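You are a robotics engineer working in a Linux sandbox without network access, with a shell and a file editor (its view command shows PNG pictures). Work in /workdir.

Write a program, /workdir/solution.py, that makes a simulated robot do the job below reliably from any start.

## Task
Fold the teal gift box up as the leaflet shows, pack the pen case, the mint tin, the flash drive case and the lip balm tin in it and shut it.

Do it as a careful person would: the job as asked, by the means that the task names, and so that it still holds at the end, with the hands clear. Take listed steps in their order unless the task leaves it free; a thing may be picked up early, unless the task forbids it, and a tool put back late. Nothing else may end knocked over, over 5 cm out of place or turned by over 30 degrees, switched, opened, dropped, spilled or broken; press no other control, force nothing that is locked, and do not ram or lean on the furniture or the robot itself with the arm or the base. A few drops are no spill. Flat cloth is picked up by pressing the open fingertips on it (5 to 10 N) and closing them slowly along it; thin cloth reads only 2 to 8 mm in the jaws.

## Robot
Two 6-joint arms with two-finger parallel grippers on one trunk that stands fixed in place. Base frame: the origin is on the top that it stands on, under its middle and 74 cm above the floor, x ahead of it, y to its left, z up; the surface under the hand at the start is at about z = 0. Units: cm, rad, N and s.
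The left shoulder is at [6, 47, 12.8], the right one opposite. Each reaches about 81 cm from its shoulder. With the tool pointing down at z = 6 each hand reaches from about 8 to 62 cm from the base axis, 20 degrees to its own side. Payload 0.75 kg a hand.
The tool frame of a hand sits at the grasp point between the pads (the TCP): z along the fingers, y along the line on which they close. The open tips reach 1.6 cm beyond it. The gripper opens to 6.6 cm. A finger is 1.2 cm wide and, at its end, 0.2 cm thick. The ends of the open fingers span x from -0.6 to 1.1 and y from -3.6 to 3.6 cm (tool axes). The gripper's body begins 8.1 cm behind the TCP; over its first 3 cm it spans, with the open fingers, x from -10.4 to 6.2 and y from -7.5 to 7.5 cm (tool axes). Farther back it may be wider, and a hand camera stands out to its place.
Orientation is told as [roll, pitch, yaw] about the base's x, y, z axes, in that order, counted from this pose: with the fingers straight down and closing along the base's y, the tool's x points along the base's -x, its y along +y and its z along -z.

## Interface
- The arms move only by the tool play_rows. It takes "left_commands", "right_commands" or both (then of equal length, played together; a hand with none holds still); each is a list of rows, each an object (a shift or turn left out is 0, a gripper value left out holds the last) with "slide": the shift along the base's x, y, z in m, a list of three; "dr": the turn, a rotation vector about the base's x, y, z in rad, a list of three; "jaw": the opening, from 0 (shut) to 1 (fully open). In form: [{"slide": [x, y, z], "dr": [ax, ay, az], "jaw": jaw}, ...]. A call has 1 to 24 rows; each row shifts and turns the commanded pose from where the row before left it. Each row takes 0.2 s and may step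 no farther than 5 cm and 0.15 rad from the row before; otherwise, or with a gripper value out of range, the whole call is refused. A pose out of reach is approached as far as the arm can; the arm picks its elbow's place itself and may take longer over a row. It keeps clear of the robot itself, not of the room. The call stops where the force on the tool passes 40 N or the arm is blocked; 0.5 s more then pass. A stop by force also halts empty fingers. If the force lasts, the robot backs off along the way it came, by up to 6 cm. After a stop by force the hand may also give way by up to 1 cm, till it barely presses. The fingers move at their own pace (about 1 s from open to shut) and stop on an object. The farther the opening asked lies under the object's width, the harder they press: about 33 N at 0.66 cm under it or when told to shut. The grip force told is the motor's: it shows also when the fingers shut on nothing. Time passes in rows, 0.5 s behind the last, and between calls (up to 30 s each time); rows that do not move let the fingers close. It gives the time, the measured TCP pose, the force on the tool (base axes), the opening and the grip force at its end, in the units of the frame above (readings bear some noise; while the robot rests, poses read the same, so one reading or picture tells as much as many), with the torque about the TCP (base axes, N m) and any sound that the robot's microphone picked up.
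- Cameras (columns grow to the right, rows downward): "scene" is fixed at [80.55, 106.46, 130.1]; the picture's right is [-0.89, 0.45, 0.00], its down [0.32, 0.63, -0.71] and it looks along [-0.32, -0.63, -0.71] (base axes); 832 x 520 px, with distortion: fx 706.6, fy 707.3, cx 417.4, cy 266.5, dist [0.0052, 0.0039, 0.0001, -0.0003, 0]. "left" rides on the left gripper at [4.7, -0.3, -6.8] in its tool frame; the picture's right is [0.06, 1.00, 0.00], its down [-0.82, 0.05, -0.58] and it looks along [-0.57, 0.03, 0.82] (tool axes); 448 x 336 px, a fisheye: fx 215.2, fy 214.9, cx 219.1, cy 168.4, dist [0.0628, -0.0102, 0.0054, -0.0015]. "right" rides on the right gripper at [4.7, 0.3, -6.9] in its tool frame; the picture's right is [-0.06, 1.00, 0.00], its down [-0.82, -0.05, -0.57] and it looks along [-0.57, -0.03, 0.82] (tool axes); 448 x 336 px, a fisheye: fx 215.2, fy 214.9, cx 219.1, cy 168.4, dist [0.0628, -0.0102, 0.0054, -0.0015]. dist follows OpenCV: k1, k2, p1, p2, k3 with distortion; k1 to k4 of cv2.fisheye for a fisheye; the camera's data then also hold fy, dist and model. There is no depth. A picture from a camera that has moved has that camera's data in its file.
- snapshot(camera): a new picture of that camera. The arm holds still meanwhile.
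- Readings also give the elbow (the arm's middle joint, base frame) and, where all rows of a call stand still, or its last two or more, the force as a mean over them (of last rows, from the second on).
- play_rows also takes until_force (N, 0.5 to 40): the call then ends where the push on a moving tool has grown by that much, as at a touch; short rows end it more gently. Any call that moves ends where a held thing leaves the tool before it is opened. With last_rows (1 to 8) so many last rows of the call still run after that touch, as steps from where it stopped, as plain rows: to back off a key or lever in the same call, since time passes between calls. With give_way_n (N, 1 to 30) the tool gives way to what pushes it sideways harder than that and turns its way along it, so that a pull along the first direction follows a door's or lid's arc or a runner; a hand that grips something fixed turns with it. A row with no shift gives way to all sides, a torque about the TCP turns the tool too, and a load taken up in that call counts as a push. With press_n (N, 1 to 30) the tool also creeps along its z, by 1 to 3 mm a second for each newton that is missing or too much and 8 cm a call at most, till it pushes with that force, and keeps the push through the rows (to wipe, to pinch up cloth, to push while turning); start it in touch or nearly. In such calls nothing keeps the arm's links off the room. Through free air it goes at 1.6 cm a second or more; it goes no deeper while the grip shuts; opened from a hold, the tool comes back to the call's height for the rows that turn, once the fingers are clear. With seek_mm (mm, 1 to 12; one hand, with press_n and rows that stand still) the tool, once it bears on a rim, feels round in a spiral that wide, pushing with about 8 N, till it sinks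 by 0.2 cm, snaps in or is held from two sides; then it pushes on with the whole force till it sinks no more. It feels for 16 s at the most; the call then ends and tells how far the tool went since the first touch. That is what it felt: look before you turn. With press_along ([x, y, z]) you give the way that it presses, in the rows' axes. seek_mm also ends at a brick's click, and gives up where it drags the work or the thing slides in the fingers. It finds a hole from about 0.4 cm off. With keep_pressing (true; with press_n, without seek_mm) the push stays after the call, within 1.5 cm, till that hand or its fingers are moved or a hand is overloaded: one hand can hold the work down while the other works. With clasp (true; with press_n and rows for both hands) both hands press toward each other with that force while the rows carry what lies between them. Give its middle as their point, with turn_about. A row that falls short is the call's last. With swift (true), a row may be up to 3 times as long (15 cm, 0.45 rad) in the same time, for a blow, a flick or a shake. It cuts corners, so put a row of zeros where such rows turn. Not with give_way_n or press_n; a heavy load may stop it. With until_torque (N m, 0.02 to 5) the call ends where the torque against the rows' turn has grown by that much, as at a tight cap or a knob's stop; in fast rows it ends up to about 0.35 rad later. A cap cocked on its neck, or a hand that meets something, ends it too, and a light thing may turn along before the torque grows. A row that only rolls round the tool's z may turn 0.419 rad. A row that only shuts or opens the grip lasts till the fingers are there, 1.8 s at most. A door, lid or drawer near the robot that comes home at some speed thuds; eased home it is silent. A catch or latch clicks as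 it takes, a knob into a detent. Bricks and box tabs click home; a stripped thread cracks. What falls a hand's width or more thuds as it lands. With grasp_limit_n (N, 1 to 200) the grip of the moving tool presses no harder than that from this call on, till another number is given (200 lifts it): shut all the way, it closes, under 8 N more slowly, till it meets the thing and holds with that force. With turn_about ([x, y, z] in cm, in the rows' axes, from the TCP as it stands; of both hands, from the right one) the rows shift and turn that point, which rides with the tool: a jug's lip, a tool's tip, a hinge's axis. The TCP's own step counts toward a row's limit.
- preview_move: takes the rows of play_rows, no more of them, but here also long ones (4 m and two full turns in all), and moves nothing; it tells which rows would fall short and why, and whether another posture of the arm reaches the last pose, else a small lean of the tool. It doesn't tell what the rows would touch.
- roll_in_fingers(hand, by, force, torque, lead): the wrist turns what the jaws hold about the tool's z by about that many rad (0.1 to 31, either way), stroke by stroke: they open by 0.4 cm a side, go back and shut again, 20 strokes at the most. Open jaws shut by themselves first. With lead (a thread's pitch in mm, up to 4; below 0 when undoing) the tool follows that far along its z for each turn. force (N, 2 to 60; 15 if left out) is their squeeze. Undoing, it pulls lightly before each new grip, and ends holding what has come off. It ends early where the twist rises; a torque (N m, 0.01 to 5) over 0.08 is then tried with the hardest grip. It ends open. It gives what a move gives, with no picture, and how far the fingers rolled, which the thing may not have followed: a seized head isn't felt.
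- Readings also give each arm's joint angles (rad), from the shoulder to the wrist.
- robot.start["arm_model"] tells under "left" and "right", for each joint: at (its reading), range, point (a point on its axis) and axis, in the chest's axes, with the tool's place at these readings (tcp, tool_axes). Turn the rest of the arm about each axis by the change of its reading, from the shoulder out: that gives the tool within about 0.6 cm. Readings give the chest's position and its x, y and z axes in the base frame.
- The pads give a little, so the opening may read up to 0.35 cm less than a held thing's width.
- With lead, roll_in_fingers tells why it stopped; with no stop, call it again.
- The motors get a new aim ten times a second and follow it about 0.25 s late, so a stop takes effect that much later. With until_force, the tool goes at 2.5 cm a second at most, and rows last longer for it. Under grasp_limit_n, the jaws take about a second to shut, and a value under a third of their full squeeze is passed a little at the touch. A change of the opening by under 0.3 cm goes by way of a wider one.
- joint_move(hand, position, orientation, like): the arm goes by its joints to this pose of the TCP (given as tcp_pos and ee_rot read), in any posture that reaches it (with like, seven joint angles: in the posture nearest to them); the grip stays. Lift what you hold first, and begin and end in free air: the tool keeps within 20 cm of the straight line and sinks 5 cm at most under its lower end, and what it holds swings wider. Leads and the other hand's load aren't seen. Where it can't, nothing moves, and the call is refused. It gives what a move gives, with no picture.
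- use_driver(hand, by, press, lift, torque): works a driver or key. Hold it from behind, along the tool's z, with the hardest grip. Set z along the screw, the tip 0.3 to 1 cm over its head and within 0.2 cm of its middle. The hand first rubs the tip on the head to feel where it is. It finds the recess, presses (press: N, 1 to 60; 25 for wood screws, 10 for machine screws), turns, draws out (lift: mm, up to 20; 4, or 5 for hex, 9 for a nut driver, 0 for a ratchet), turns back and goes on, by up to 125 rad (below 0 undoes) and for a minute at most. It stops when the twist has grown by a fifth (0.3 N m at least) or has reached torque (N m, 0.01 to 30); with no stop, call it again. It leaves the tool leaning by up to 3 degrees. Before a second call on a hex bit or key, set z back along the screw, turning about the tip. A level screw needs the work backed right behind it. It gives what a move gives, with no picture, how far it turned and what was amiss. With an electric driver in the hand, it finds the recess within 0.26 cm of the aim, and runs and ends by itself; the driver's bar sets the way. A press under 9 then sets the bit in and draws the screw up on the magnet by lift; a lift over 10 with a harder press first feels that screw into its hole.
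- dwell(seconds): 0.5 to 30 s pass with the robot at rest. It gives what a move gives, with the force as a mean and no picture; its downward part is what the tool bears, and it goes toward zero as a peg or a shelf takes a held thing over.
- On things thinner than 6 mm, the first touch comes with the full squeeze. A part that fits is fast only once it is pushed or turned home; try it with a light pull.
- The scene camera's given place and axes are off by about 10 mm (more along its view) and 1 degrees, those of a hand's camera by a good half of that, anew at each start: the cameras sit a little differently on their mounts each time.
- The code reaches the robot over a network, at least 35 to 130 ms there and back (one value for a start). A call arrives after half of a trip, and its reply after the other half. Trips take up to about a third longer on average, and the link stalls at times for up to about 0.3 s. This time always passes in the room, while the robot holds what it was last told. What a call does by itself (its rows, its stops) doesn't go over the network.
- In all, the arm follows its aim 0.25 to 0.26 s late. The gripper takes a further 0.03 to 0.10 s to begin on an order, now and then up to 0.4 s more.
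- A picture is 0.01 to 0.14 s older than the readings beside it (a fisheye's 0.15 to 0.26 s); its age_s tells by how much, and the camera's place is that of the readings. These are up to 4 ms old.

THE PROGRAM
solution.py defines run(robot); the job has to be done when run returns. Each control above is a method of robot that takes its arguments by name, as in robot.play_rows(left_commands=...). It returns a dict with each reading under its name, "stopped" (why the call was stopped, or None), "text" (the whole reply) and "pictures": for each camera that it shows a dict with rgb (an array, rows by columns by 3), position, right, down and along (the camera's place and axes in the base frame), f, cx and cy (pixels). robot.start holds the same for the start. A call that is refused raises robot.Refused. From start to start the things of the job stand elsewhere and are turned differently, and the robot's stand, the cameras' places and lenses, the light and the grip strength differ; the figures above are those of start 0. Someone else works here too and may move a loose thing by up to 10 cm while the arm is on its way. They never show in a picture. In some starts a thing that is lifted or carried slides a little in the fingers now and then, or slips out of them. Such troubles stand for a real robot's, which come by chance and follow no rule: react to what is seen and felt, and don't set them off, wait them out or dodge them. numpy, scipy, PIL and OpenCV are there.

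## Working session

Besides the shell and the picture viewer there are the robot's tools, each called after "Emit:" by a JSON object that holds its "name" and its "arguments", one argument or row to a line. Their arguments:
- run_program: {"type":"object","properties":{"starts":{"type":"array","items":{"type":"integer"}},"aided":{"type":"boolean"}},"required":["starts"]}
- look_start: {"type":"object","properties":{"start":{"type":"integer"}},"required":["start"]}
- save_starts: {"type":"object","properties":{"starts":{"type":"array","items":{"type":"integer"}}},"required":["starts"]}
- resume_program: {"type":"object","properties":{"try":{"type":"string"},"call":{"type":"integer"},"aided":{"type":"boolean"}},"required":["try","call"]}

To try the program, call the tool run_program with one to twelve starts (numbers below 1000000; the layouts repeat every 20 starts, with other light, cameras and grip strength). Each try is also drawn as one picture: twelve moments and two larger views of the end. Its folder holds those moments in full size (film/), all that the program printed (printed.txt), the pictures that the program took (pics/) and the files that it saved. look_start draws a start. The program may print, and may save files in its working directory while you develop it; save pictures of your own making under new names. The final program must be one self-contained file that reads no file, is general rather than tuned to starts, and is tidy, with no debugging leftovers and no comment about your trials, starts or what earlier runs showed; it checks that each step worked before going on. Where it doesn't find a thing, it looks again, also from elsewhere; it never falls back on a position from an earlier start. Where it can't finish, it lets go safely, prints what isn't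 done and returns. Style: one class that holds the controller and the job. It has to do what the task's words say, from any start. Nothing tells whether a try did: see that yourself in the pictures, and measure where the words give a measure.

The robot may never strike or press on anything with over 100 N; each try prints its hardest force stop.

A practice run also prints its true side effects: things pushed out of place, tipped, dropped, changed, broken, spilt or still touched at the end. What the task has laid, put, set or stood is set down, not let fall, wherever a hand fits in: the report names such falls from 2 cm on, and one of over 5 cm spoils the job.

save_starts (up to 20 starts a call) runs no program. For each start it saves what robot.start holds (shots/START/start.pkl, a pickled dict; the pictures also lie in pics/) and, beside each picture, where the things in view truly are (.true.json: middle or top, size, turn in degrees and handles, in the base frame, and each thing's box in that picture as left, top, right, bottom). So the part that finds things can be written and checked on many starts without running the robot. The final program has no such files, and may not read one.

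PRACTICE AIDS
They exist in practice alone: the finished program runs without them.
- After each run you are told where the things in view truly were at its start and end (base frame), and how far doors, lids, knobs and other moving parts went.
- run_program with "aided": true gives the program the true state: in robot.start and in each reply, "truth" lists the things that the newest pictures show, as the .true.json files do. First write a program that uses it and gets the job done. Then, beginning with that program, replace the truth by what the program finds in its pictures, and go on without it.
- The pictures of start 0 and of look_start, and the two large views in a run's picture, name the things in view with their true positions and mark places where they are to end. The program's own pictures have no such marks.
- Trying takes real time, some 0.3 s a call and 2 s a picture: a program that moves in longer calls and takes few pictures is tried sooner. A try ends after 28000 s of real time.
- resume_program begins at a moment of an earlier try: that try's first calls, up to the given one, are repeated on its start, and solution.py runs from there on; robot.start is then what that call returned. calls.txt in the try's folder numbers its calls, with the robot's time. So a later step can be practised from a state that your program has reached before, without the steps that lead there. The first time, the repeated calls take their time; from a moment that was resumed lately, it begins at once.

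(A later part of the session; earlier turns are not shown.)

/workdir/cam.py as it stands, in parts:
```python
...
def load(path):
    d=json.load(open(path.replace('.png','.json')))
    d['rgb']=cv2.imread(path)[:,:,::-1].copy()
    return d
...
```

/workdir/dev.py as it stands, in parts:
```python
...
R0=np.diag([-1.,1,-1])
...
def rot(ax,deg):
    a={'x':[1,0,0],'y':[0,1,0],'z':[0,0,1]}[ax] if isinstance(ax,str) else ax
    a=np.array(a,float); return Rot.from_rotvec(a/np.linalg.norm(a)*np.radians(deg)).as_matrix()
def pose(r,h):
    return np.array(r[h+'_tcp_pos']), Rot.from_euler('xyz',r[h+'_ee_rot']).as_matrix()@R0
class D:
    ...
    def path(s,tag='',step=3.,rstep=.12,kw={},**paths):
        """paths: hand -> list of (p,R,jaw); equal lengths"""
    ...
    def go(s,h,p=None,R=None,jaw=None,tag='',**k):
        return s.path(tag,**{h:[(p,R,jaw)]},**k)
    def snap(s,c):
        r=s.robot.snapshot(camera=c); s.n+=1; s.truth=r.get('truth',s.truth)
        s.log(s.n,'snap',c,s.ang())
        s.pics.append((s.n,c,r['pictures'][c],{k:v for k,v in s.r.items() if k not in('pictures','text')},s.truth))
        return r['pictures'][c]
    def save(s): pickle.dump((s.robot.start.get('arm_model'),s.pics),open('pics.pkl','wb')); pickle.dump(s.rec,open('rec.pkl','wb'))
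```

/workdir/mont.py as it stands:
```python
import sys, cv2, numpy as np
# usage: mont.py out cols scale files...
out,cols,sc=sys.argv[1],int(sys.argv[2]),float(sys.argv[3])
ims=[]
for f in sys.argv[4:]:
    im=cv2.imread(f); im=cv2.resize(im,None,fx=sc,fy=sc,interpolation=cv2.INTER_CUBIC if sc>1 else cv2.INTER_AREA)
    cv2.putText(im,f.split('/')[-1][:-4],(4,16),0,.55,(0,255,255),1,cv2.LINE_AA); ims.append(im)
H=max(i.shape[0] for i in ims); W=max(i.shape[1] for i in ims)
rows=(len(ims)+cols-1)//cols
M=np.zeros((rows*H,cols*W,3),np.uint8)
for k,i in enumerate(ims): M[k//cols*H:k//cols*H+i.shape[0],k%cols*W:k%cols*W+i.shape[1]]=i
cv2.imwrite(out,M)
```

Emit:
{"name": "run_program", "arguments": {
  "starts": [13],
  "aided": true
}}

```text
start 13: the program ran to its end; ended at 32 s after 26 calls; force stops 0; side effects: gift box is still touched; picture: runs/004_start13/film.png
truly, at the start (base frame, cm): teal gift box middle [25.0, -12.0, 0.2], turned 90.0 degrees; pen case middle [35.9, 22.8, 1.4], turned -118.0 degrees; teal gift box inside top [24.8, -12.0, 0.3], turned 90.0 degrees; mint tin middle [31.3, 30.2, 1.3], turned -118.0 degrees; flash drive case middle [27.3, 22.6, 1.4], turned -118.0 degrees; lip balm tin middle [22.5, 30.0, 1.4], turned -118.0 degrees; teal gift box right front ear middle [34.7, 0.0, 0.2], turned to -0.0 degrees (shut 90.0, open 0.0); teal gift box front wall middle [34.5, -12.0, 0.2], turned to -0.0 degrees (shut 90.0, open 0.0); teal gift box wall top middle [37.2, -12.0, 0.2], turned to -0.0 degrees (shut 90.0, open 0.0); teal gift box inner wall middle [39.8, -12.0, 0.2], turned to 0.0 degrees (shut 90.0, open 0.0); teal gift box right side middle [25.0, 0.0, 0.2], turned to 0.0 degrees (shut 90.0,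 open 0.0); teal gift box left front ear middle [34.7, -24.0, 0.2], turned to -0.0 degrees (shut 90.0, open 0.0); teal gift box right back ear middle [15.5, 0.0, 0.2], turned to 0.0 degrees (shut 90.0, open 0.0); teal gift box back wall middle [15.4, -12.0, 0.2], turned to -0.0 degrees (shut 90.0, open 0.0); teal gift box left side middle [25.0, -24.0, 0.2], turned to 0.0 degrees (shut 90.0, open 0.0); gift tray middle [28.9, 26.6, 0.6], turned -118.0 degrees
truly, at the end (base frame, cm): teal gift box middle [25.0, -11.9, 0.2], turned 90.0 degrees; pen case middle [35.9, 22.8, 1.4], turned -118.0 degrees; teal gift box inside top [24.8, -11.9, 0.3], turned 90.0 degrees; mint tin middle [31.3, 30.2, 1.3], turned -118.0 degrees; flash drive case middle [27.3, 22.6, 1.4], turned -118.0 degrees; lip balm tin middle [22.5, 30.0, 1.4], turned -118.0 degrees; teal gift box right side middle [25.0, 0.2, 0.2], turned to 0.0 degrees (shut 90.0, open 0.0); teal gift box left side middle [24.9, -23.9, 0.2], turned to 0.0 degrees (shut 90.0, open 0.0); teal gift box front wall middle [34.5, -11.9, 0.2], turned to 0.0 degrees (shut 90.0, open 0.0); teal gift box back wall middle [15.4, -11.8, 0.2], turned to 0.0 degrees (shut 90.0, open 0.0); teal gift box right front ear middle [34.8, 0.1, 0.2], turned to 0.0 degrees (shut 90.0, open 0.0); teal gift box right back ear middle [15.6, 0.2, 0.2], turned to 0.0 degrees (shut 90.0, open 0.0); teal gift box left front ear middle [34.6, -23.9, 0.2], turned to 0.0 degrees (shut 90.0, open 0.0); teal gift box left back ear middle [15.4, -23.8, 0.2], turned to 0.0 degrees (shut 90.0, open 0.0); teal gift box wall top middle [37.2, -11.9, 0.2], turned to -0.0 degrees (shut 90.0, open 0.0); teal gift box inner wall middle [39.8, -12.0, 0.2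], turned to -0.0 degrees (shut 90.0, open 0.0)
truly, parts that move: teal gift box right front ear turns from 90 (shut) to 0 (open) degrees: -0 at the start, -0 to -0 on the way, 0 at the end; teal gift box front wall turns from 90 (shut) to 0 (open) degrees: -0 at the start, -0 to -0 on the way, 0 at the end; teal gift box wall top turns from 90 (shut) to 0 (open) degrees: -0 at the start, -0 to -0 on the way, -0 at the end; teal gift box inner wall turns from 90 (shut) to 0 (open) degrees: 0 at the start, 0 to 0 on the way, -0 at the end; teal gift box right side turns from 90 (shut) to 0 (open) degrees: 0 at the start, 0 to 0 on the way, 0 at the end; teal gift box left front ear turns from 90 (shut) to 0 (open) degrees: -0 at the start, -0 to -0 on the way, 0 at the end; teal gift box right back ear turns from 90 (shut) to 0 (open) degrees: 0 at the start, 0 to 0 on the way, 0 at the end; teal gift box back wall turns from 90 (shut) to 0 (open) degrees: -0 at the start, -0 to -0 on the way, 0 at the end
```

```bash
cd /workdir; cat runs/004*/log.txt | cut -c1-170; python3 mont.py v/a.png 3 1.2 runs/004*/pics/0*[1-9]*_right.png runs/004*/pics/0[1-9]0_right.png
```

```text
1  t=2.7 r p=[ 25.09 -31.93  15.63] err=[0.09 0.07 0.63] rerr=[ 0.1  0.4 -0. ] F=[4.7, 4.1, 2.5] o=6.6 g=0.1 
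       box[25.0, -12.0, 0.2] yaw90.0 tilt0
2  t=6.8 l p=[24.9  -5.54 13.01] err=[-0.1   0.66 -0.38] rerr=[0.4 0.8 0.2] F=[-2.2, 6.8, -1.3] o=0.03 g=17.8 
       box[25.0, -12.0, 0.2] yaw90.0 tilt0
3  t=8.2 l p=[24.92 -5.92  4.05] err=[-0.08  0.28  0.16] rerr=[-0.4  0.3 -0.2] F=[-0.3, -0.7, 2.1] o=0.03 g=18.2 
       box[25.0, -12.0, 0.2] yaw90.0 tilt0
4 touch t=10.6 l p=[24.96 -6.08  2.23] err=[-0.04  0.12  2.84] rerr=[-1.   0.2 -0.2] F=[0.2, -1.0, 0.6] o=0.03 g=18.3 STOP stopped in row 9 (left hand): the force on the 
       box[25.0, -12.2, 0.2] yaw90.0 tilt0
5 pin t=11.4 l p=[24.96 -6.14  2.22] err=[ 0.   -0.06  0.59] rerr=[-0.3 -0.1 -0. ] F=[1.4, -2.3, 1.1] o=0.03 g=18.4 
       box[25.0, -12.2, 0.2] yaw90.0 tilt0
6  t=13.6 r p=[ 25.29 -26.68   7.44] err=[0.04 0.08 0.94] rerr=[ 0.6 -0.5  0.1] F=[0.7, 0.8, 4.2] o=6.6 g=0.1 
       box[25.0, -12.2, 0.2] yaw90.0 tilt0
7 snap right box[25.0, -12.2, 0.2] yaw90.0 tilt0
8 touch t=17.4 r p=[ 25.44 -26.72   3.41] err=[0.19 0.04 1.91] rerr=[ 1.  -0.1 -0.5] F=[0.8, 1.5, 2.6] o=6.53 g=0.1 STOP stopped in row 16 (right hand): the force on the 
       box[25.0, -12.2, 0.2] yaw90.0 tilt0
dz -0.0901785668734103
9 snap right box[25.0, -12.2, 0.2] yaw90.0 tilt0
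10 y-15 t=18.9 r p=[ 24.88 -25.86   3.47] err=[-0.37 -0.1   0.16] rerr=[-0.4  0.1  0.7] F=[-1.0, -0.5, 0.9] o=6.6 g=0.0 
       box[25.0, -12.2, 0.2] yaw90.0 tilt0
11 y-14.3 t=20.1 r p=[ 24.82 -25.39   3.41] err=[-0.43 -0.33  0.1 ] rerr=[-0.5  0.4  0.3] F=[-3.3, -3.2, 1.5] o=6.59 g=0.1 
       box[25.0, -12.2, 0.2] yaw90.0 tilt0
12 y-13.8 t=21.0 r p=[ 24.8  -25.03   3.41] err=[-0.45 -0.47  0.1 ] rerr=[-0.5  0.3  0.3] F=[-3.0, -5.7, 2.2] o=6.6 g=0.0 
       box[25.0, -12.0, 0.2] yaw90.0 tilt0
13 snap right box[25.0, -12.0, 0.2] yaw90.0 tilt0
14 a10 t=22.3 r p=[ 24.59 -24.89   3.53] err=[-0.66 -0.39 -0.6 ] rerr=[-1.3  1.6  0.2] F=[-2.1, -0.4, -4.4] o=6.6 g=0.1 
       box[25.0, -11.9, 0.2] yaw90.0 tilt0
15 a20 t=23.4 r p=[ 24.58 -24.73   4.15] err=[-0.67 -0.42 -0.68] rerr=[-1.3  1.6  0.2] F=[-0.9, -1.0, -4.8] o=6.6 g=0.2 
       box[25.0, -11.9, 0.2] yaw90.0 tilt0
16 a30 t=24.6 r p=[ 24.65 -24.39   4.8 ] err=[-0.6  -0.38 -0.68] rerr=[-1.3  1.5  0.1] F=[-1.5, -0.5, -5.1] o=6.6 g=0.2 
       box[25.0, -11.9, 0.2] yaw90.0 tilt0
17 a45 t=26.0 r p=[ 24.61 -23.77   5.63] err=[-0.64 -0.42 -0.71] rerr=[-1.2  1.6  0.4] F=[-0.4, -0.6, -5.2] o=6.6 g=0.1 
       box[25.0, -11.9, 0.2] yaw90.0 tilt0
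18 a60 t=27.4 r p=[ 24.57 -22.89   6.23] err=[-0.68 -0.4  -0.77] rerr=[-1.1  1.8  0.5] F=[0.3, -1.2, -4.0] o=6.6 g=0.0 
       box[25.0, -11.9, 0.2] yaw90.0 tilt0
19 snap right box[25.0, -11.9, 0.2] yaw90.0 tilt0
20 snap scene box[25.0, -11.9, 0.2] yaw90.0 tilt0
21 back t=29.7 r p=[ 25.14 -26.49   6.79] err=[-0.11 -0.   -0.21] rerr=[-0.7  0.8  0.3] F=[5.6, 3.1, -2.4] o=6.6 g=0.0 
       box[25.0, -11.9, 0.2] yaw90.0 tilt0
22 still t=30.4 r p=[ 25.14 -26.53   6.78] err=[-0.11 -0.04 -0.22] rerr=[-0.7  0.8  0.3] F=[4.7, 2.88, -2.25] o=6.6 g=0.1 
       box[25.0, -11.9, 0.2] yaw90.0 tilt0
23 still t=31.2 r p=[ 25.12 -26.54   6.78] err=[-0.13 -0.05 -0.22] rerr=[-0.7  0.8  0.3] F=[4.5, 2.74, -2.16] o=6.6 g=0.1 
       box[25.0, -11.9, 0.2] yaw90.0 tilt0
24 still t=32.0 r p=[ 25.11 -26.54   6.77] err=[-0.14 -0.05 -0.23] rerr=[-0.7  0.8  0.3] F=[4.14, 2.44, -2.38] o=6.6 g=0.0 
       box[25.0, -11.9, 0.2] yaw90.0 tilt0
25 snap right box[25.0, -11.9, 0.2] yaw90.0 tilt0
26 snap scene box[25.0, -11.9, 0.2] yaw90.0 tilt0[ WARN:0@0.055] global loadsave.cpp:275 findDecoder imread_('runs/004*/pics/0[1-9]0_right.png'): can't open/read file: check file path/integrity
Traceback (most recent call last):
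  File "/workdir/mont.py", line 6, in <module>
    im=cv2.imread(f); im=cv2.resize(im,None,fx=sc,fy=sc,interpolation=cv2.INTER_CUBIC if sc>1 else cv2.INTER_AREA)
                         ~~~~~~~~~~^^^^^^^^^^^^^^^^^^^^^^^^^^^^^^^^^^^^^^^^^^^^^^^^^^^^^^^^^^^^^^^^^^^^^^^^^^^^^^^
cv2.error: OpenCV(4.12.0) /io/opencv/modules/imgproc/src/resize.cpp:4208: error: (-215:Assertion failed) !ssize.empty() in function 'resize'
```

```bash
cd /workdir; cat > kin.py <<'E'
import numpy as np, cv2
def rv(v): return cv2.Rodrigues(np.array(v,float))[0]
def lg(R):
    from scipy.spatial.transform import Rotation as Rot
    return Rot.from_matrix(R).as_rotvec()
IDX=[0,1,3,4,5,6]
class Kin:
    def __init__(s,m,chest=(0,0,12.8)):
        s.at=np.array(m['at'])[IDX]; s.ax=np.array(m['axis'])[IDX]; s.ax/=np.linalg.norm(s.ax,axis=1)[:,None]
        s.pt=np.array(m['point'])[IDX]+chest; s.tcp=np.array(m['tcp'])+chest
        u,_,v=np.linalg.svd(np.array(m['tool_axes']).T); s.R=u@v; s.rng=np.array(m['range'])[IDX]
    def fk(s,q,full=False):
        R=np.eye(3); t=np.zeros(3); A=[];P=[]
        for a,p,d in zip(s.ax,s.pt,q-s.at):
            A.append(R@a); P.append(R@p+t)
            Q=rv(a*d); t=R@(p-Q@p)+t; R=R@Q
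        p=R@s.tcp+t; A=np.array(A);P=np.array(P)
        J=np.vstack([np.cross(A,p-P).T,A.T])
        return (p,R@s.R,J,P) if full else (p,R@s.R,J)
    def ik(s,p,R,q):
        q=np.array(q,float)
        for i in range(60):
            a,B,J=s.fk(q); e=np.r_[p-a,20*lg(R@B.T)]; J[3:]*=20
            if np.linalg.norm(e)<1e-3: break
            d=J.T@np.linalg.solve(J@J.T+np.eye(6)*.3,e); q+=d*min(1,.4/abs(d).max())
        return q,np.linalg.norm(e)
E
cat > t3.py <<'E'
from kin import *; import pickle,glob,sys
from dev import pose
np.set_printoptions(precision=2,suppress=True,linewidth=200)
d=glob.glob('runs/004*')[0]
am,_=pickle.load(open(d+'/pics.pkl','rb')); rec=pickle.load(open(d+'/rec.pkl','rb'))
for h in('right','left'):
  K=Kin(am[h])
  for tag,cmd,r in rec[:None if h=='right' else 6]:
    q=np.array(r[h+'_joint angles'])[IDX]; p,R=pose(r,h)
    a,B,J=K.fk(q); qc,_=K.ik(*cmd[h],q); qm,_=K.ik(p,R,q); J[:3]/=100
    tau=J.T@np.r_[r[h+'_contact_force'],r[h+'_wrist_torque']]
    print(tag,'fk',a-p,np.degrees(lg(B@R.T)),'dq',np.degrees(qc-qm),'tau',-tau)
E
python3 t3.py
```

```text
 fk [0.   0.   0.02] [ 0.04 -0.01 -0.03] dq [ 0.28 -0.06  1.3  -0.35 -1.48  0.36] tau [-0.06  0.25  2.25 -0.02  1.06 -0.01]
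 fk [-0.01 -0.01 -0.  ] [-0.03  0.02  0.02] dq [ 0.3   0.37  0.8  -0.38 -1.17  0.39] tau [ 0.15  0.    1.73  0.12  0.91 -0.  ]
 fk [-0.    0.01  0.01] [-0.03  0.02  0.02] dq [ 0.32  0.4   0.75 -0.38 -1.16  0.41] tau [ 0.04  0.01  1.34  0.05  0.73 -0.01]
touch fk [-0.01  0.01  0.01] [ 0.04 -0.13  0.02] dq [ 0.35  0.39  0.74 -0.41 -1.18  0.45] tau [-0.11 -0.08 -0.04 -0.1   0.14  0.  ]
pin fk [0.   0.01 0.01] [ 0.04 -0.13  0.02] dq [ 0.34  0.41  0.73 -0.41 -1.18  0.44] tau [-0.24  0.08 -0.08 -0.18 -0.04  0.01]
 fk [ 0.03 -0.02  0.03] [ 0.01 -0.01  0.01] dq [ 0.13  1.78  0.46  1.01 -1.09 -1.65] tau [-0.06  1.02  1.31 -0.48 -0.29 -0.  ]
touch fk [-0.    0.02 -0.03] [0.01 0.06 0.03] dq [ 0.58  4.32  0.54  3.93 -1.75 -6.  ] tau [ 0.04  0.75  0.99 -0.39 -0.03 -0.07]
y-15 fk [ 0.   -0.03 -0.02] [-0.04  0.02  0.01] dq [-0.15  0.87 -0.17  1.64 -0.22 -1.33] tau [-0.34  0.08 -0.3   0.18 -0.42  0.09]
y-14.3 fk [-0.01 -0.01  0.  ] [ 0.04  0.03 -0.01] dq [ 0.26  1.04 -0.52  1.79 -0.21 -1.56] tau [-0.26 -0.05 -1.4   0.48 -0.51  0.05]
y-13.8 fk [-0.    0.01  0.01] [-0.03  0.   -0.03] dq [ 0.57  1.16 -0.7   1.95 -0.33 -1.4 ] tau [ 0.24  0.06 -1.53  0.64 -0.22  0.08]
a10 fk [-0.01 -0.01 -0.01] [ 0.06  0.04 -0.09] dq [-0.06 -0.31 -0.58  1.7   0.15 -1.65] tau [-0.25 -1.25 -1.69  0.49  0.36 -0.01]
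a20 fk [-0.   -0.03 -0.04] [ 0.   -0.04 -0.04] dq [-0.01 -0.43 -0.68  1.51  0.11 -1.33] tau [ 0.11 -1.28 -1.47  0.47  0.56 -0.01]
a30 fk [-0.05 -0.04 -0.05] [-0.02  0.13  0.05] dq [-0.07 -0.46 -0.62  1.38  0.18 -1.34] tau [-0.11 -1.43 -1.75  0.54  0.46 -0.02]
a45 fk [ 0.03 -0.01 -0.02] [-0.03  0.03 -0.09] dq [ 0.13 -0.55 -0.66  1.4  -0.25 -1.06] tau [ 0.08 -1.4  -1.46  0.44  0.43 -0.01]
a60 fk [ 0.02 -0.02 -0.01] [-0.08 -0.05  0.01] dq [ 0.18 -0.75 -0.67  1.19 -0.56 -0.77] tau [ 0.21 -1.18 -1.18  0.36  0.21 -0.03]
back fk [-0.06  0.   -0.03] [-0.08  0.1   0.01] dq [-0.29 -0.49  0.37  1.12 -0.1  -1.21] tau [ 0.74 -0.13  1.8  -0.55  1.13 -0.05]
still fk [-0.02  0.01 -0.02] [-0.08  0.02 -0.02] dq [-0.18 -0.49  0.34  1.15 -0.15 -1.13] tau [ 0.36 -0.05  1.28 -0.48  0.71 -0.07]
still fk [0.01 0.02 0.03] [-0.04 -0.09 -0.02] dq [-0.17 -0.45  0.3   1.15 -0.16 -1.13] tau [ 0.59 -0.15  1.58 -0.46  0.99  0.  ]
still fk [-0.05 -0.   -0.01] [-0.08  0.02 -0.02] dq [-0.18 -0.45  0.27  1.12 -0.14 -1.09] tau [ 0.45  0.09  1.6  -0.54  0.78 -0.03]
 fk [-0.    0.03 -0.  ] [-0.02 -0.03 -0.07] dq [ 0.02 -0.01 -0.   -0.07 -0.03 -0.1 ] tau [-0.21  0.07  0.35 -0.02  0.18 -0.02]
 fk [ 0.01 -0.   -0.  ] [ 0.08 -0.02 -0.02] dq [ 0.39  0.75 -1.82 -0.86  0.31  0.52] tau [ 0.09 -0.88 -2.42  0.28 -1.52  0.01]
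 fk [ 0.02 -0.03  0.01] [ 0.03 -0.01  0.04] dq [ 0.27  0.67 -1.   -1.34  0.31  1.4 ] tau [-0.37  1.04  0.73 -0.12  0.03  0.03]
touch fk [ 0.03 -0.01 -0.01] [-0.02 -0.1   0.06] dq [ 0.28  3.35 -0.19  0.19 -2.44 -0.57] tau [-0.08  0.45  0.54 -0.06  0.21  0.01]
pin fk [ 0.02  0.01 -0.01] [0.09 0.06 0.11] dq [-0.02  0.62  0.05  0.18 -0.27 -0.22] tau [ 0.26  0.72  1.07 -0.02  0.38  0.02]
 fk [ 0.01  0.01 -0.02] [0.02 0.05 0.07] dq [-0.03  0.61  0.    0.16 -0.13 -0.29] tau [0.87 2.37 1.61 0.03 0.39 0.03]
```

```bash
cd /workdir; cat > solution.py <<'E'
import sys; sys.path.insert(0,'/workdir')
from dev import *
def run(robot):
    d=D(robot)
    rng=np.random.default_rng(0)
    b=np.array(d.truth[0]['centre'])
    for cL,RL,cR,RR in [([27,18,14],R0,[27,-22,12],R0),([27,8,14],rot('x',-40)@rot('z',-90)@R0,[25,-25,10],rot('x',40)@R0)]:
        d.path(left=[(cL,RL,1)],right=[(cR,RR,1)])
        for i in range(22):
            a=[3,1.5,.6][i%3]
            P={h:[(np.array(c)+rng.uniform(-a,a,3),Rot.from_rotvec(rng.uniform(-a,a,3)*.04).as_matrix()@R,None)] for h,c,R in(('left',cL,RL),('right',cR,RR))}
            d.path(tag='rnd',step=1.5,**P)
    d.path(left=[([27,22,12],rot('y',25)@R0,1)],right=[([b[0]+2,b[1],7],rot('y',30)@R0,1)])
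    for j in (1,.8,.6,.4,.2):
        d.go('right',jaw=j);d.go('right'); d.snap('right')
    # look at each other
    d.path(left=[([27,9,14],rot('x',-50)@rot('z',-90)@R0,1)],right=[([27,-12,10],R0,1)])
    d.go('left'); d.snap('left')
    d.go('right',None,rot('z',90)@R0); d.go('right'); d.snap('left');d.snap('scene')
    d.go('right',jaw=0); d.go('right'); d.snap('left')
    d.save()
E
```

```text
(no output)
```

Emit:
{"name": "run_program", "arguments": {
  "starts": [6,13],
  "aided": true
}}

```text
start 6: the program ran to its end; ended at 79 s after 72 calls; force stops 0; side effects: none; picture: runs/005_start6/film.png
truly, at the start (base frame, cm): teal gift box middle [20.0, -17.0, 0.2], turned 90.0 degrees; pen case middle [23.3, 23.2, 1.4], turned -73.0 degrees; teal gift box inside top [19.8, -17.0, 0.3], turned 90.0 degrees; mint tin middle [14.9, 25.2, 1.3], turned -73.0 degrees; flash drive case middle [17.4, 16.9, 1.4], turned -73.0 degrees; lip balm tin middle [8.8, 18.8, 1.4], turned -73.0 degrees; teal gift box right front ear middle [29.7, -5.0, 0.2], turned to -0.0 degrees (shut 90.0, open 0.0); teal gift box inner wall middle [34.8, -17.0, 0.2], turned to 0.0 degrees (shut 90.0, open 0.0); teal gift box wall top middle [32.2, -17.0, 0.2], turned to -0.0 degrees (shut 90.0, open 0.0); teal gift box front wall middle [29.5, -17.0, 0.2], turned to -0.0 degrees (shut 90.0, open 0.0); teal gift box right side middle [20.0, -5.0, 0.2], turned to 0.0 degrees (shut 90.0, open 0.0); gift tray middle [15.7, 20.9, 0.6], turned -73.0 degrees; teal gift box right back ear middle [10.5, -5.0, 0.2], turned to 0.0 degrees (shut 90.0, open 0.0); teal gift box left front ear middle [29.7, -29.0, 0.2], turned to -0.0 degrees (shut 90.0, open 0.0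); teal gift box back wall middle [10.4, -17.0, 0.2], turned to -0.0 degrees (shut 90.0, open 0.0); teal gift box left side middle [20.0, -29.0, 0.2], turned to 0.0 degrees (shut 90.0, open 0.0)
truly, at the end (base frame, cm): teal gift box middle [20.0, -17.0, 0.2], turned 90.0 degrees; pen case middle [23.3, 23.2, 1.4], turned -73.0 degrees; teal gift box inside top [19.8, -17.0, 0.3], turned 90.0 degrees; mint tin middle [14.9, 25.2, 1.3], turned -73.0 degrees; flash drive case middle [17.4, 16.9, 1.4], turned -73.0 degrees; teal gift box front wall middle [29.5, -17.0, 0.2], turned to -0.0 degrees (shut 90.0, open 0.0); teal gift box right front ear middle [29.7, -5.0, 0.2], turned to -0.0 degrees (shut 90.0, open 0.0); teal gift box wall top middle [32.2, -17.0, 0.2], turned to -0.0 degrees (shut 90.0, open 0.0); teal gift box right side middle [20.0, -5.0, 0.2], turned to 0.0 degrees (shut 90.0, open 0.0); teal gift box inner wall middle [34.8, -17.0, 0.2], turned to 0.0 degrees (shut 90.0, open 0.0); teal gift box back wall middle [10.4, -17.0, 0.2], turned to -0.0 degrees (shut 90.0, open 0.0); teal gift box right back ear middle [10.5, -5.0, 0.2], turned to 0.0 degrees (shut 90.0, open 0.0); teal gift box left front ear middle [29.7, -29.0, 0.2], turned to -0.0 degrees (shut 90.0, open 0.0); teal gift box left side middle [20.0, -29.0, 0.2], turned to 0.0 degrees (shut 90.0, open 0.0); gift tray middle [15.7, 20.9, 0.6], turned -73.0 degrees; teal gift box left back ear middle [10.5, -29.0, 0.2], turned to 0.0 degrees (shut 90.0, open 0.0)
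truly, parts that move: teal gift box right front ear turns from 90 (shut) to 0 (open) degrees: -0 at the start, -0 to -0 on the way, -0 at the end; teal gift box inner wall turns from 90 (shut) to 0 (open) degrees: 0 at the start, 0 to 0 on the way, 0 at the end; teal gift box wall top turns from 90 (shut) to 0 (open) degrees: -0 at the start, -0 to -0 on the way, -0 at the end; teal gift box front wall turns from 90 (shut) to 0 (open) degrees: -0 at the start, -0 to -0 on the way, -0 at the end; teal gift box right side turns from 90 (shut) to 0 (open) degrees: 0 at the start, 0 to 0 on the way, 0 at the end; teal gift box right back ear turns from 90 (shut) to 0 (open) degrees: 0 at the start, 0 to 0 on the way, 0 at the end; teal gift box left front ear turns from 90 (shut) to 0 (open) degrees: -0 at the start, -0 to -0 on the way, -0 at the end; teal gift box back wall turns from 90 (shut) to 0 (open) degrees: -0 at the start, -0 to -0 on the way, -0 at the end

start 13: the program ran to its end; ended at 80 s after 72 calls; force stops 0; side effects: none; picture: runs/005_start13/film.png
truly, at the start (base frame, cm): teal gift box middle [25.0, -12.0, 0.2], turned 90.0 degrees; pen case middle [35.9, 22.8, 1.4], turned -118.0 degrees; teal gift box inside top [24.8, -12.0, 0.3], turned 90.0 degrees; mint tin middle [31.3, 30.2, 1.3], turned -118.0 degrees; flash drive case middle [27.3, 22.6, 1.4], turned -118.0 degrees; lip balm tin middle [22.5, 30.0, 1.4], turned -118.0 degrees; teal gift box right front ear middle [34.7, 0.0, 0.2], turned to -0.0 degrees (shut 90.0, open 0.0); teal gift box front wall middle [34.5, -12.0, 0.2], turned to -0.0 degrees (shut 90.0, open 0.0); teal gift box wall top middle [37.2, -12.0, 0.2], turned to -0.0 degrees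 (shut 90.0, open 0.0); teal gift box inner wall middle [39.8, -12.0, 0.2], turned to 0.0 degrees (shut 90.0, open 0.0); teal gift box right side middle [25.0, 0.0, 0.2], turned to 0.0 degrees (shut 90.0, open 0.0); teal gift box left front ear middle [34.7, -24.0, 0.2], turned to -0.0 degrees (shut 90.0, open 0.0); teal gift box right back ear middle [15.5, 0.0, 0.2], turned to 0.0 degrees (shut 90.0, open 0.0); teal gift box back wall middle [15.4, -12.0, 0.2], turned to -0.0 degrees (shut 90.0, open 0.0); teal gift box left side middle [25.0, -24.0, 0.2], turned to 0.0 degrees (shut 90.0, open 0.0); gift tray middle [28.9, 26.6, 0.6], turned -118.0 degrees
truly, at the end (base frame, cm): teal gift box middle [25.0, -12.0, 0.2], turned 90.0 degrees; pen case middle [35.9, 22.8, 1.4], turned -118.0 degrees; teal gift box inside top [24.8, -12.0, 0.3], turned 90.0 degrees; mint tin middle [31.3, 30.2, 1.3], turned -118.0 degrees; flash drive case middle [27.3, 22.6, 1.4], turned -118.0 degrees; lip balm tin middle [22.5, 30.0, 1.4], turned -118.0 degrees; teal gift box front wall middle [34.5, -12.0, 0.2], turned to -0.0 degrees (shut 90.0, open 0.0); teal gift box wall top middle [37.2, -12.0, 0.2], turned to -0.0 degrees (shut 90.0, open 0.0); teal gift box back wall middle [15.4, -12.0, 0.2], turned to -0.0 degrees (shut 90.0, open 0.0); teal gift box left side middle [25.0, -24.0, 0.2], turned to 0.0 degrees (shut 90.0, open 0.0); teal gift box right side middle [25.0, 0.0, 0.2], turned to 0.0 degrees (shut 90.0, open 0.0); teal gift box inner wall middle [39.8, -12.0, 0.2], turned to 0.0 degrees (shut 90.0, open 0.0); teal gift box left front ear middle [34.7, -24.0, 0.2], turned to -0.0 degrees (shut 90.0, open 0.0); teal gift box right front ear middle [34.7,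 0.0, 0.2], turned to -0.0 degrees (shut 90.0, open 0.0); teal gift box left back ear middle [15.5, -24.0, 0.2], turned to 0.0 degrees (shut 90.0, open 0.0); teal gift box right back ear middle [15.5, 0.0, 0.2], turned to 0.0 degrees (shut 90.0, open 0.0)
truly, parts that move: teal gift box right front ear turns from 90 (shut) to 0 (open) degrees: -0 at the start, -0 to -0 on the way, -0 at the end; teal gift box front wall turns from 90 (shut) to 0 (open) degrees: -0 at the start, -0 to -0 on the way, -0 at the end; teal gift box wall top turns from 90 (shut) to 0 (open) degrees: -0 at the start, -0 to -0 on the way, -0 at the end; teal gift box inner wall turns from 90 (shut) to 0 (open) degrees: 0 at the start, 0 to 0 on the way, 0 at the end; teal gift box right side turns from 90 (shut) to 0 (open) degrees: 0 at the start, 0 to 0 on the way, 0 at the end; teal gift box left front ear turns from 90 (shut) to 0 (open) degrees: -0 at the start, -0 to -0 on the way, -0 at the end; teal gift box right back ear turns from 90 (shut) to 0 (open) degrees: 0 at the start, 0 to 0 on the way, 0 at the end; teal gift box back wall turns from 90 (shut) to 0 (open) degrees: -0 at the start, -0 to -0 on the way, -0 at the end
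```

```bash
cd /workdir; ls runs; cat > t3.py <<'E'
from kin import *; import pickle,glob,sys
from dev import pose
np.set_printoptions(precision=2,suppress=True,linewidth=200)
im=np.full((1200,1800,3),255,np.uint8); row=0
for d in sorted(glob.glob('runs/00[56]*')):
  am,_=pickle.load(open(d+'/pics.pkl','rb')); rec=pickle.load(open(d+'/rec.pkl','rb'))
  for h in('right','left'):
    K=Kin(am[h]); Q=[];C=[];T=[]
    for tag,cmd,r in rec:
        q=np.array(r[h+'_joint angles'])[IDX]; p,R=pose(r,h)
        a,B,J=K.fk(q); qc,_=K.ik(*cmd[h],q); J[:3]/=100
        Q.append(q);C.append(qc);T.append(-J.T@np.r_[r[h+'_contact_force'],r[h+'_wrist_torque']])
    Q,C,T=np.degrees(Q),np.degrees(C),np.array(T)
    for j in range(6):
        ox,oy=j*300+150,row*300+150
        cv2.line(im,(ox-140,oy),(ox+140,oy),(200,200,200));cv2.line(im,(ox,oy-140),(ox,oy+140),(200,200,200))
        for g in(-2,-1,1,2): cv2.line(im,(ox-140,oy-50*g),(ox+140,oy-50*g),(235,235,235))
        for i in range(1,46):
            if rec[i][0]!='rnd': continue
            x=np.clip(C[i,j]-Q[i-1,j],-7,7); y=C[i,j]-Q[i,j]
            cv2.circle(im,(int(ox+20*x),int(oy-50*y)),3,(255,0,0) if i<23 else (0,0,255),-1)
    E=(C-Q)[1:46]; print(d,h,'kp',[round(np.polyfit(np.radians(E[:,j]),T[1:46,j],1)[0],1) for j in range(6)])
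    row+=1
cv2.imwrite('v/a.png',im)
E
python3 t3.py
```

```text
002_start11
003_start11
004_start13
005_start13
005_start6
runs/005_start13 right kp [np.float64(10.7), np.float64(3.3), np.float64(172.1), np.float64(-12.3), np.float64(-45.3), np.float64(0.6)]
runs/005_start13 left kp [np.float64(7.1), np.float64(14.0), np.float64(156.1), np.float64(-1.2), np.float64(-32.0), np.float64(-0.2)]
runs/005_start6 right kp [np.float64(14.9), np.float64(3.7), np.float64(156.7), np.float64(-6.7), np.float64(-36.0), np.float64(-0.5)]
runs/005_start6 left kp [np.float64(9.2), np.float64(15.2), np.float64(120.3), np.float64(-1.5), np.float64(-5.4), np.float64(-0.4)]
```

View /workdir/v/a.png

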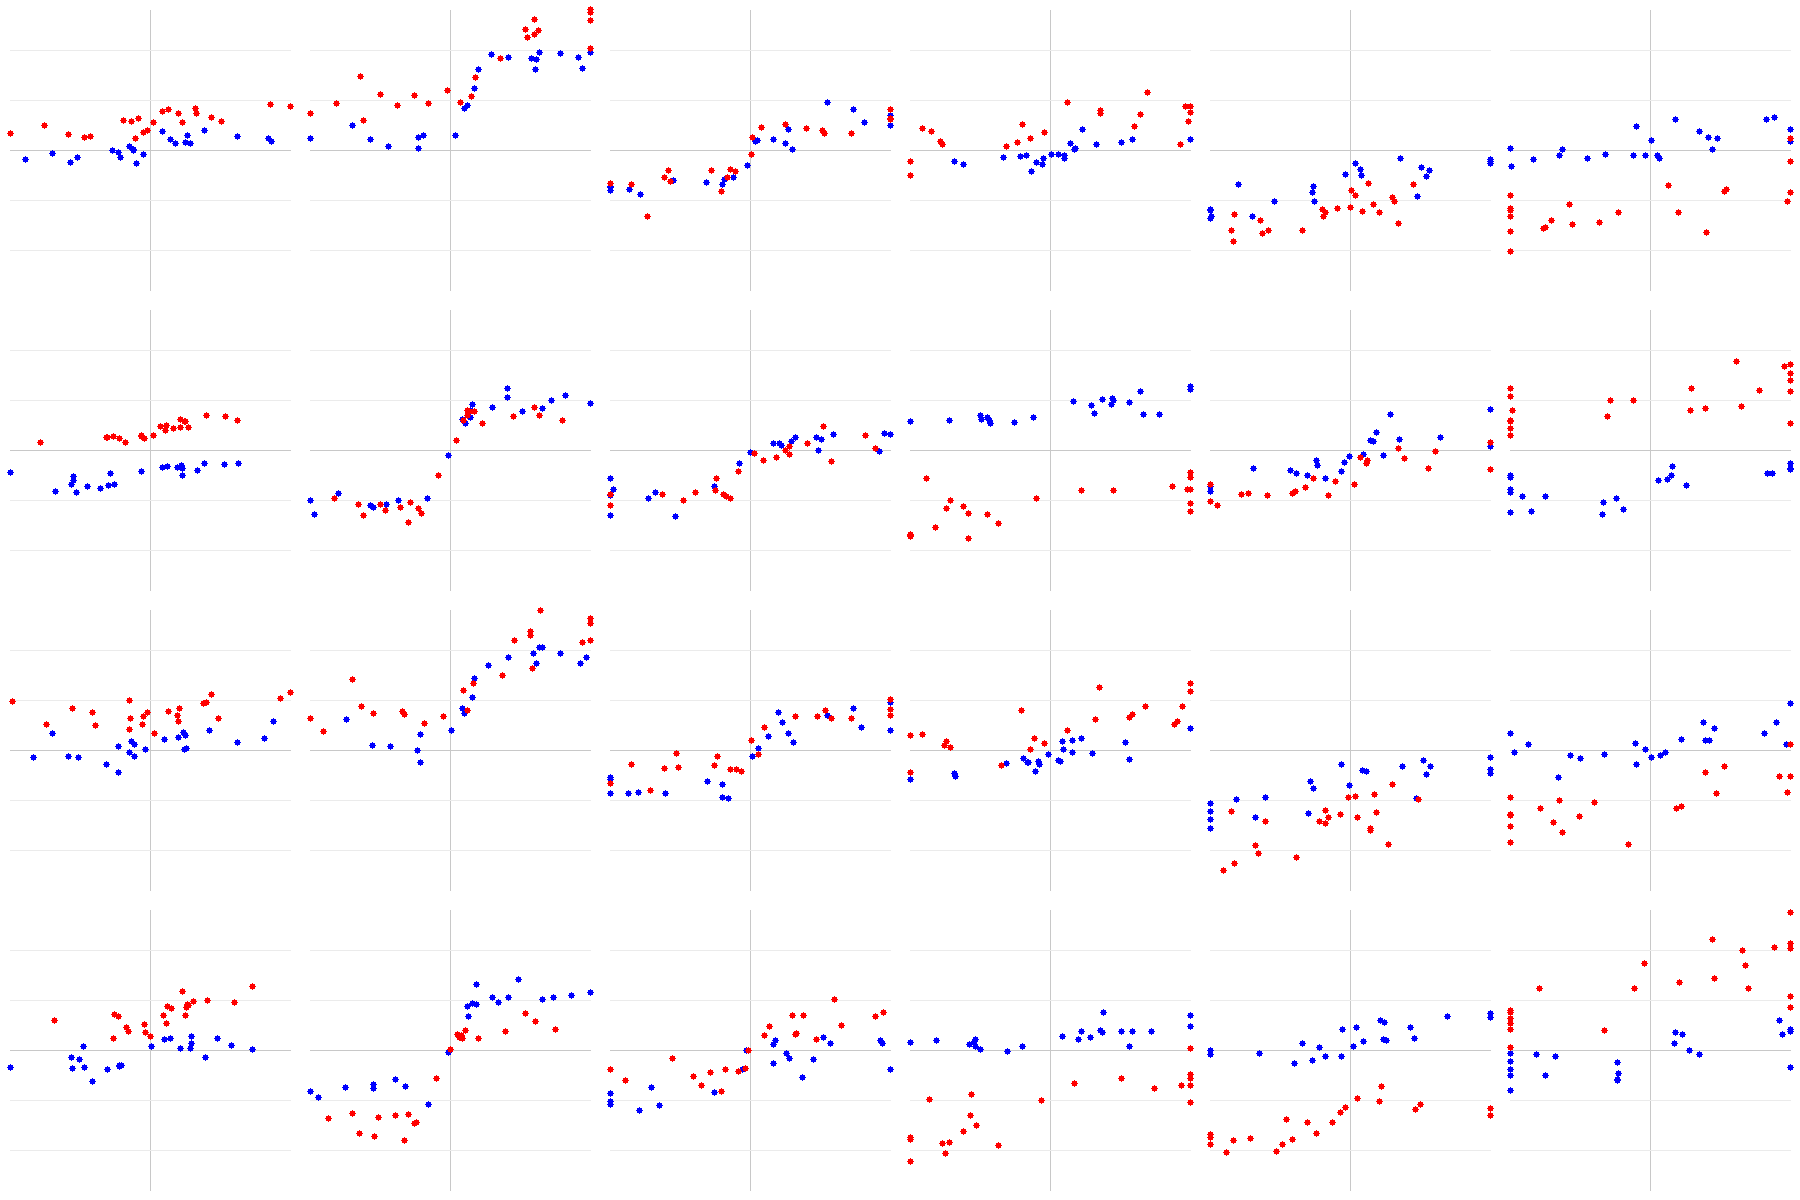

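```bash
cd /workdir; ls runs/005_start6/pics/*.png | tr '\n' ' '; python3 mont.py v/a.png 2 2 runs/005_start6/pics/06[4-9]_left.png runs/005_start6/pics/07*_left.png runs/005_start6/pics/052_right.png
```

```text
runs/005_start6/pics/000_left.png runs/005_start6/pics/000_right.png runs/005_start6/pics/000_scene.png runs/005_start6/pics/060_right.png runs/005_start6/pics/063_right.png runs/005_start6/pics/067_right.png runs/005_start6/pics/070_right.png runs/005_start6/pics/073_right.png runs/005_start6/pics/077_left.png runs/005_start6/pics/080_left.png runs/005_start6/pics/082_scene.png runs/005_start6/pics/085_left.png [ WARN:0@0.013] global loadsave.cpp:275 findDecoder imread_('runs/005_start6/pics/06[4-9]_left.png'): can't open/read file: check file path/integrity
Traceback (most recent call last):
  File "/workdir/mont.py", line 6, in <module>
    im=cv2.imread(f); im=cv2.resize(im,None,fx=sc,fy=sc,interpolation=cv2.INTER_CUBIC if sc>1 else cv2.INTER_AREA)
                         ~~~~~~~~~~^^^^^^^^^^^^^^^^^^^^^^^^^^^^^^^^^^^^^^^^^^^^^^^^^^^^^^^^^^^^^^^^^^^^^^^^^^^^^^^
cv2.error: OpenCV(4.12.0) /io/opencv/modules/imgproc/src/resize.cpp:4208: error: (-215:Assertion failed) !ssize.empty() in function 'resize'
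```

View /workdir/v/a.png

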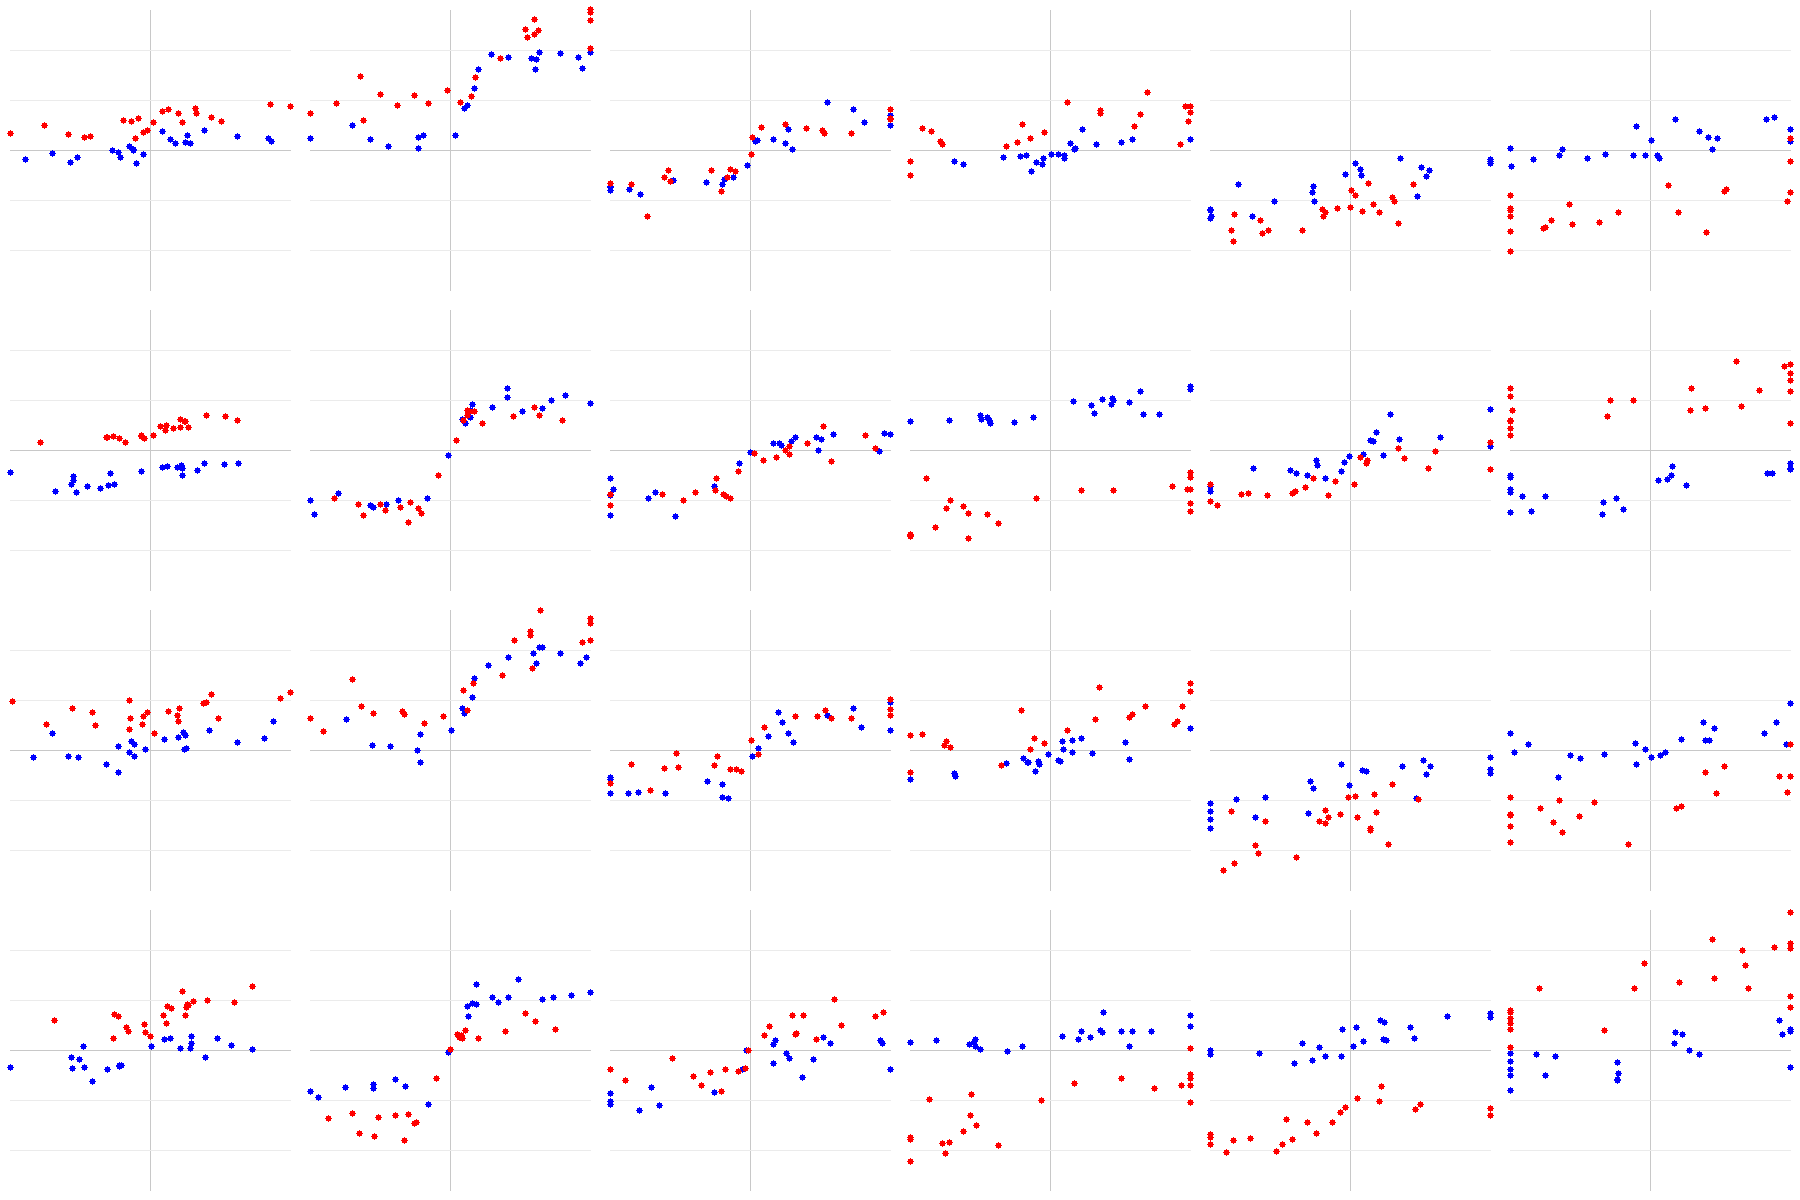

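```bash
cd /workdir; sed -i 's/^for f in sys.argv\[4:\]:/import os\nif os.path.exists(out): os.remove(out)\nfor f in [f for f in sys.argv[4:] if os.path.exists(f)]:/' mont.py; python3 mont.py v/a.png 2 1.6 runs/005_start6/pics/0{77,80,85}_left.png runs/005_start6/pics/070_right.png
```

```text
(no output)
```

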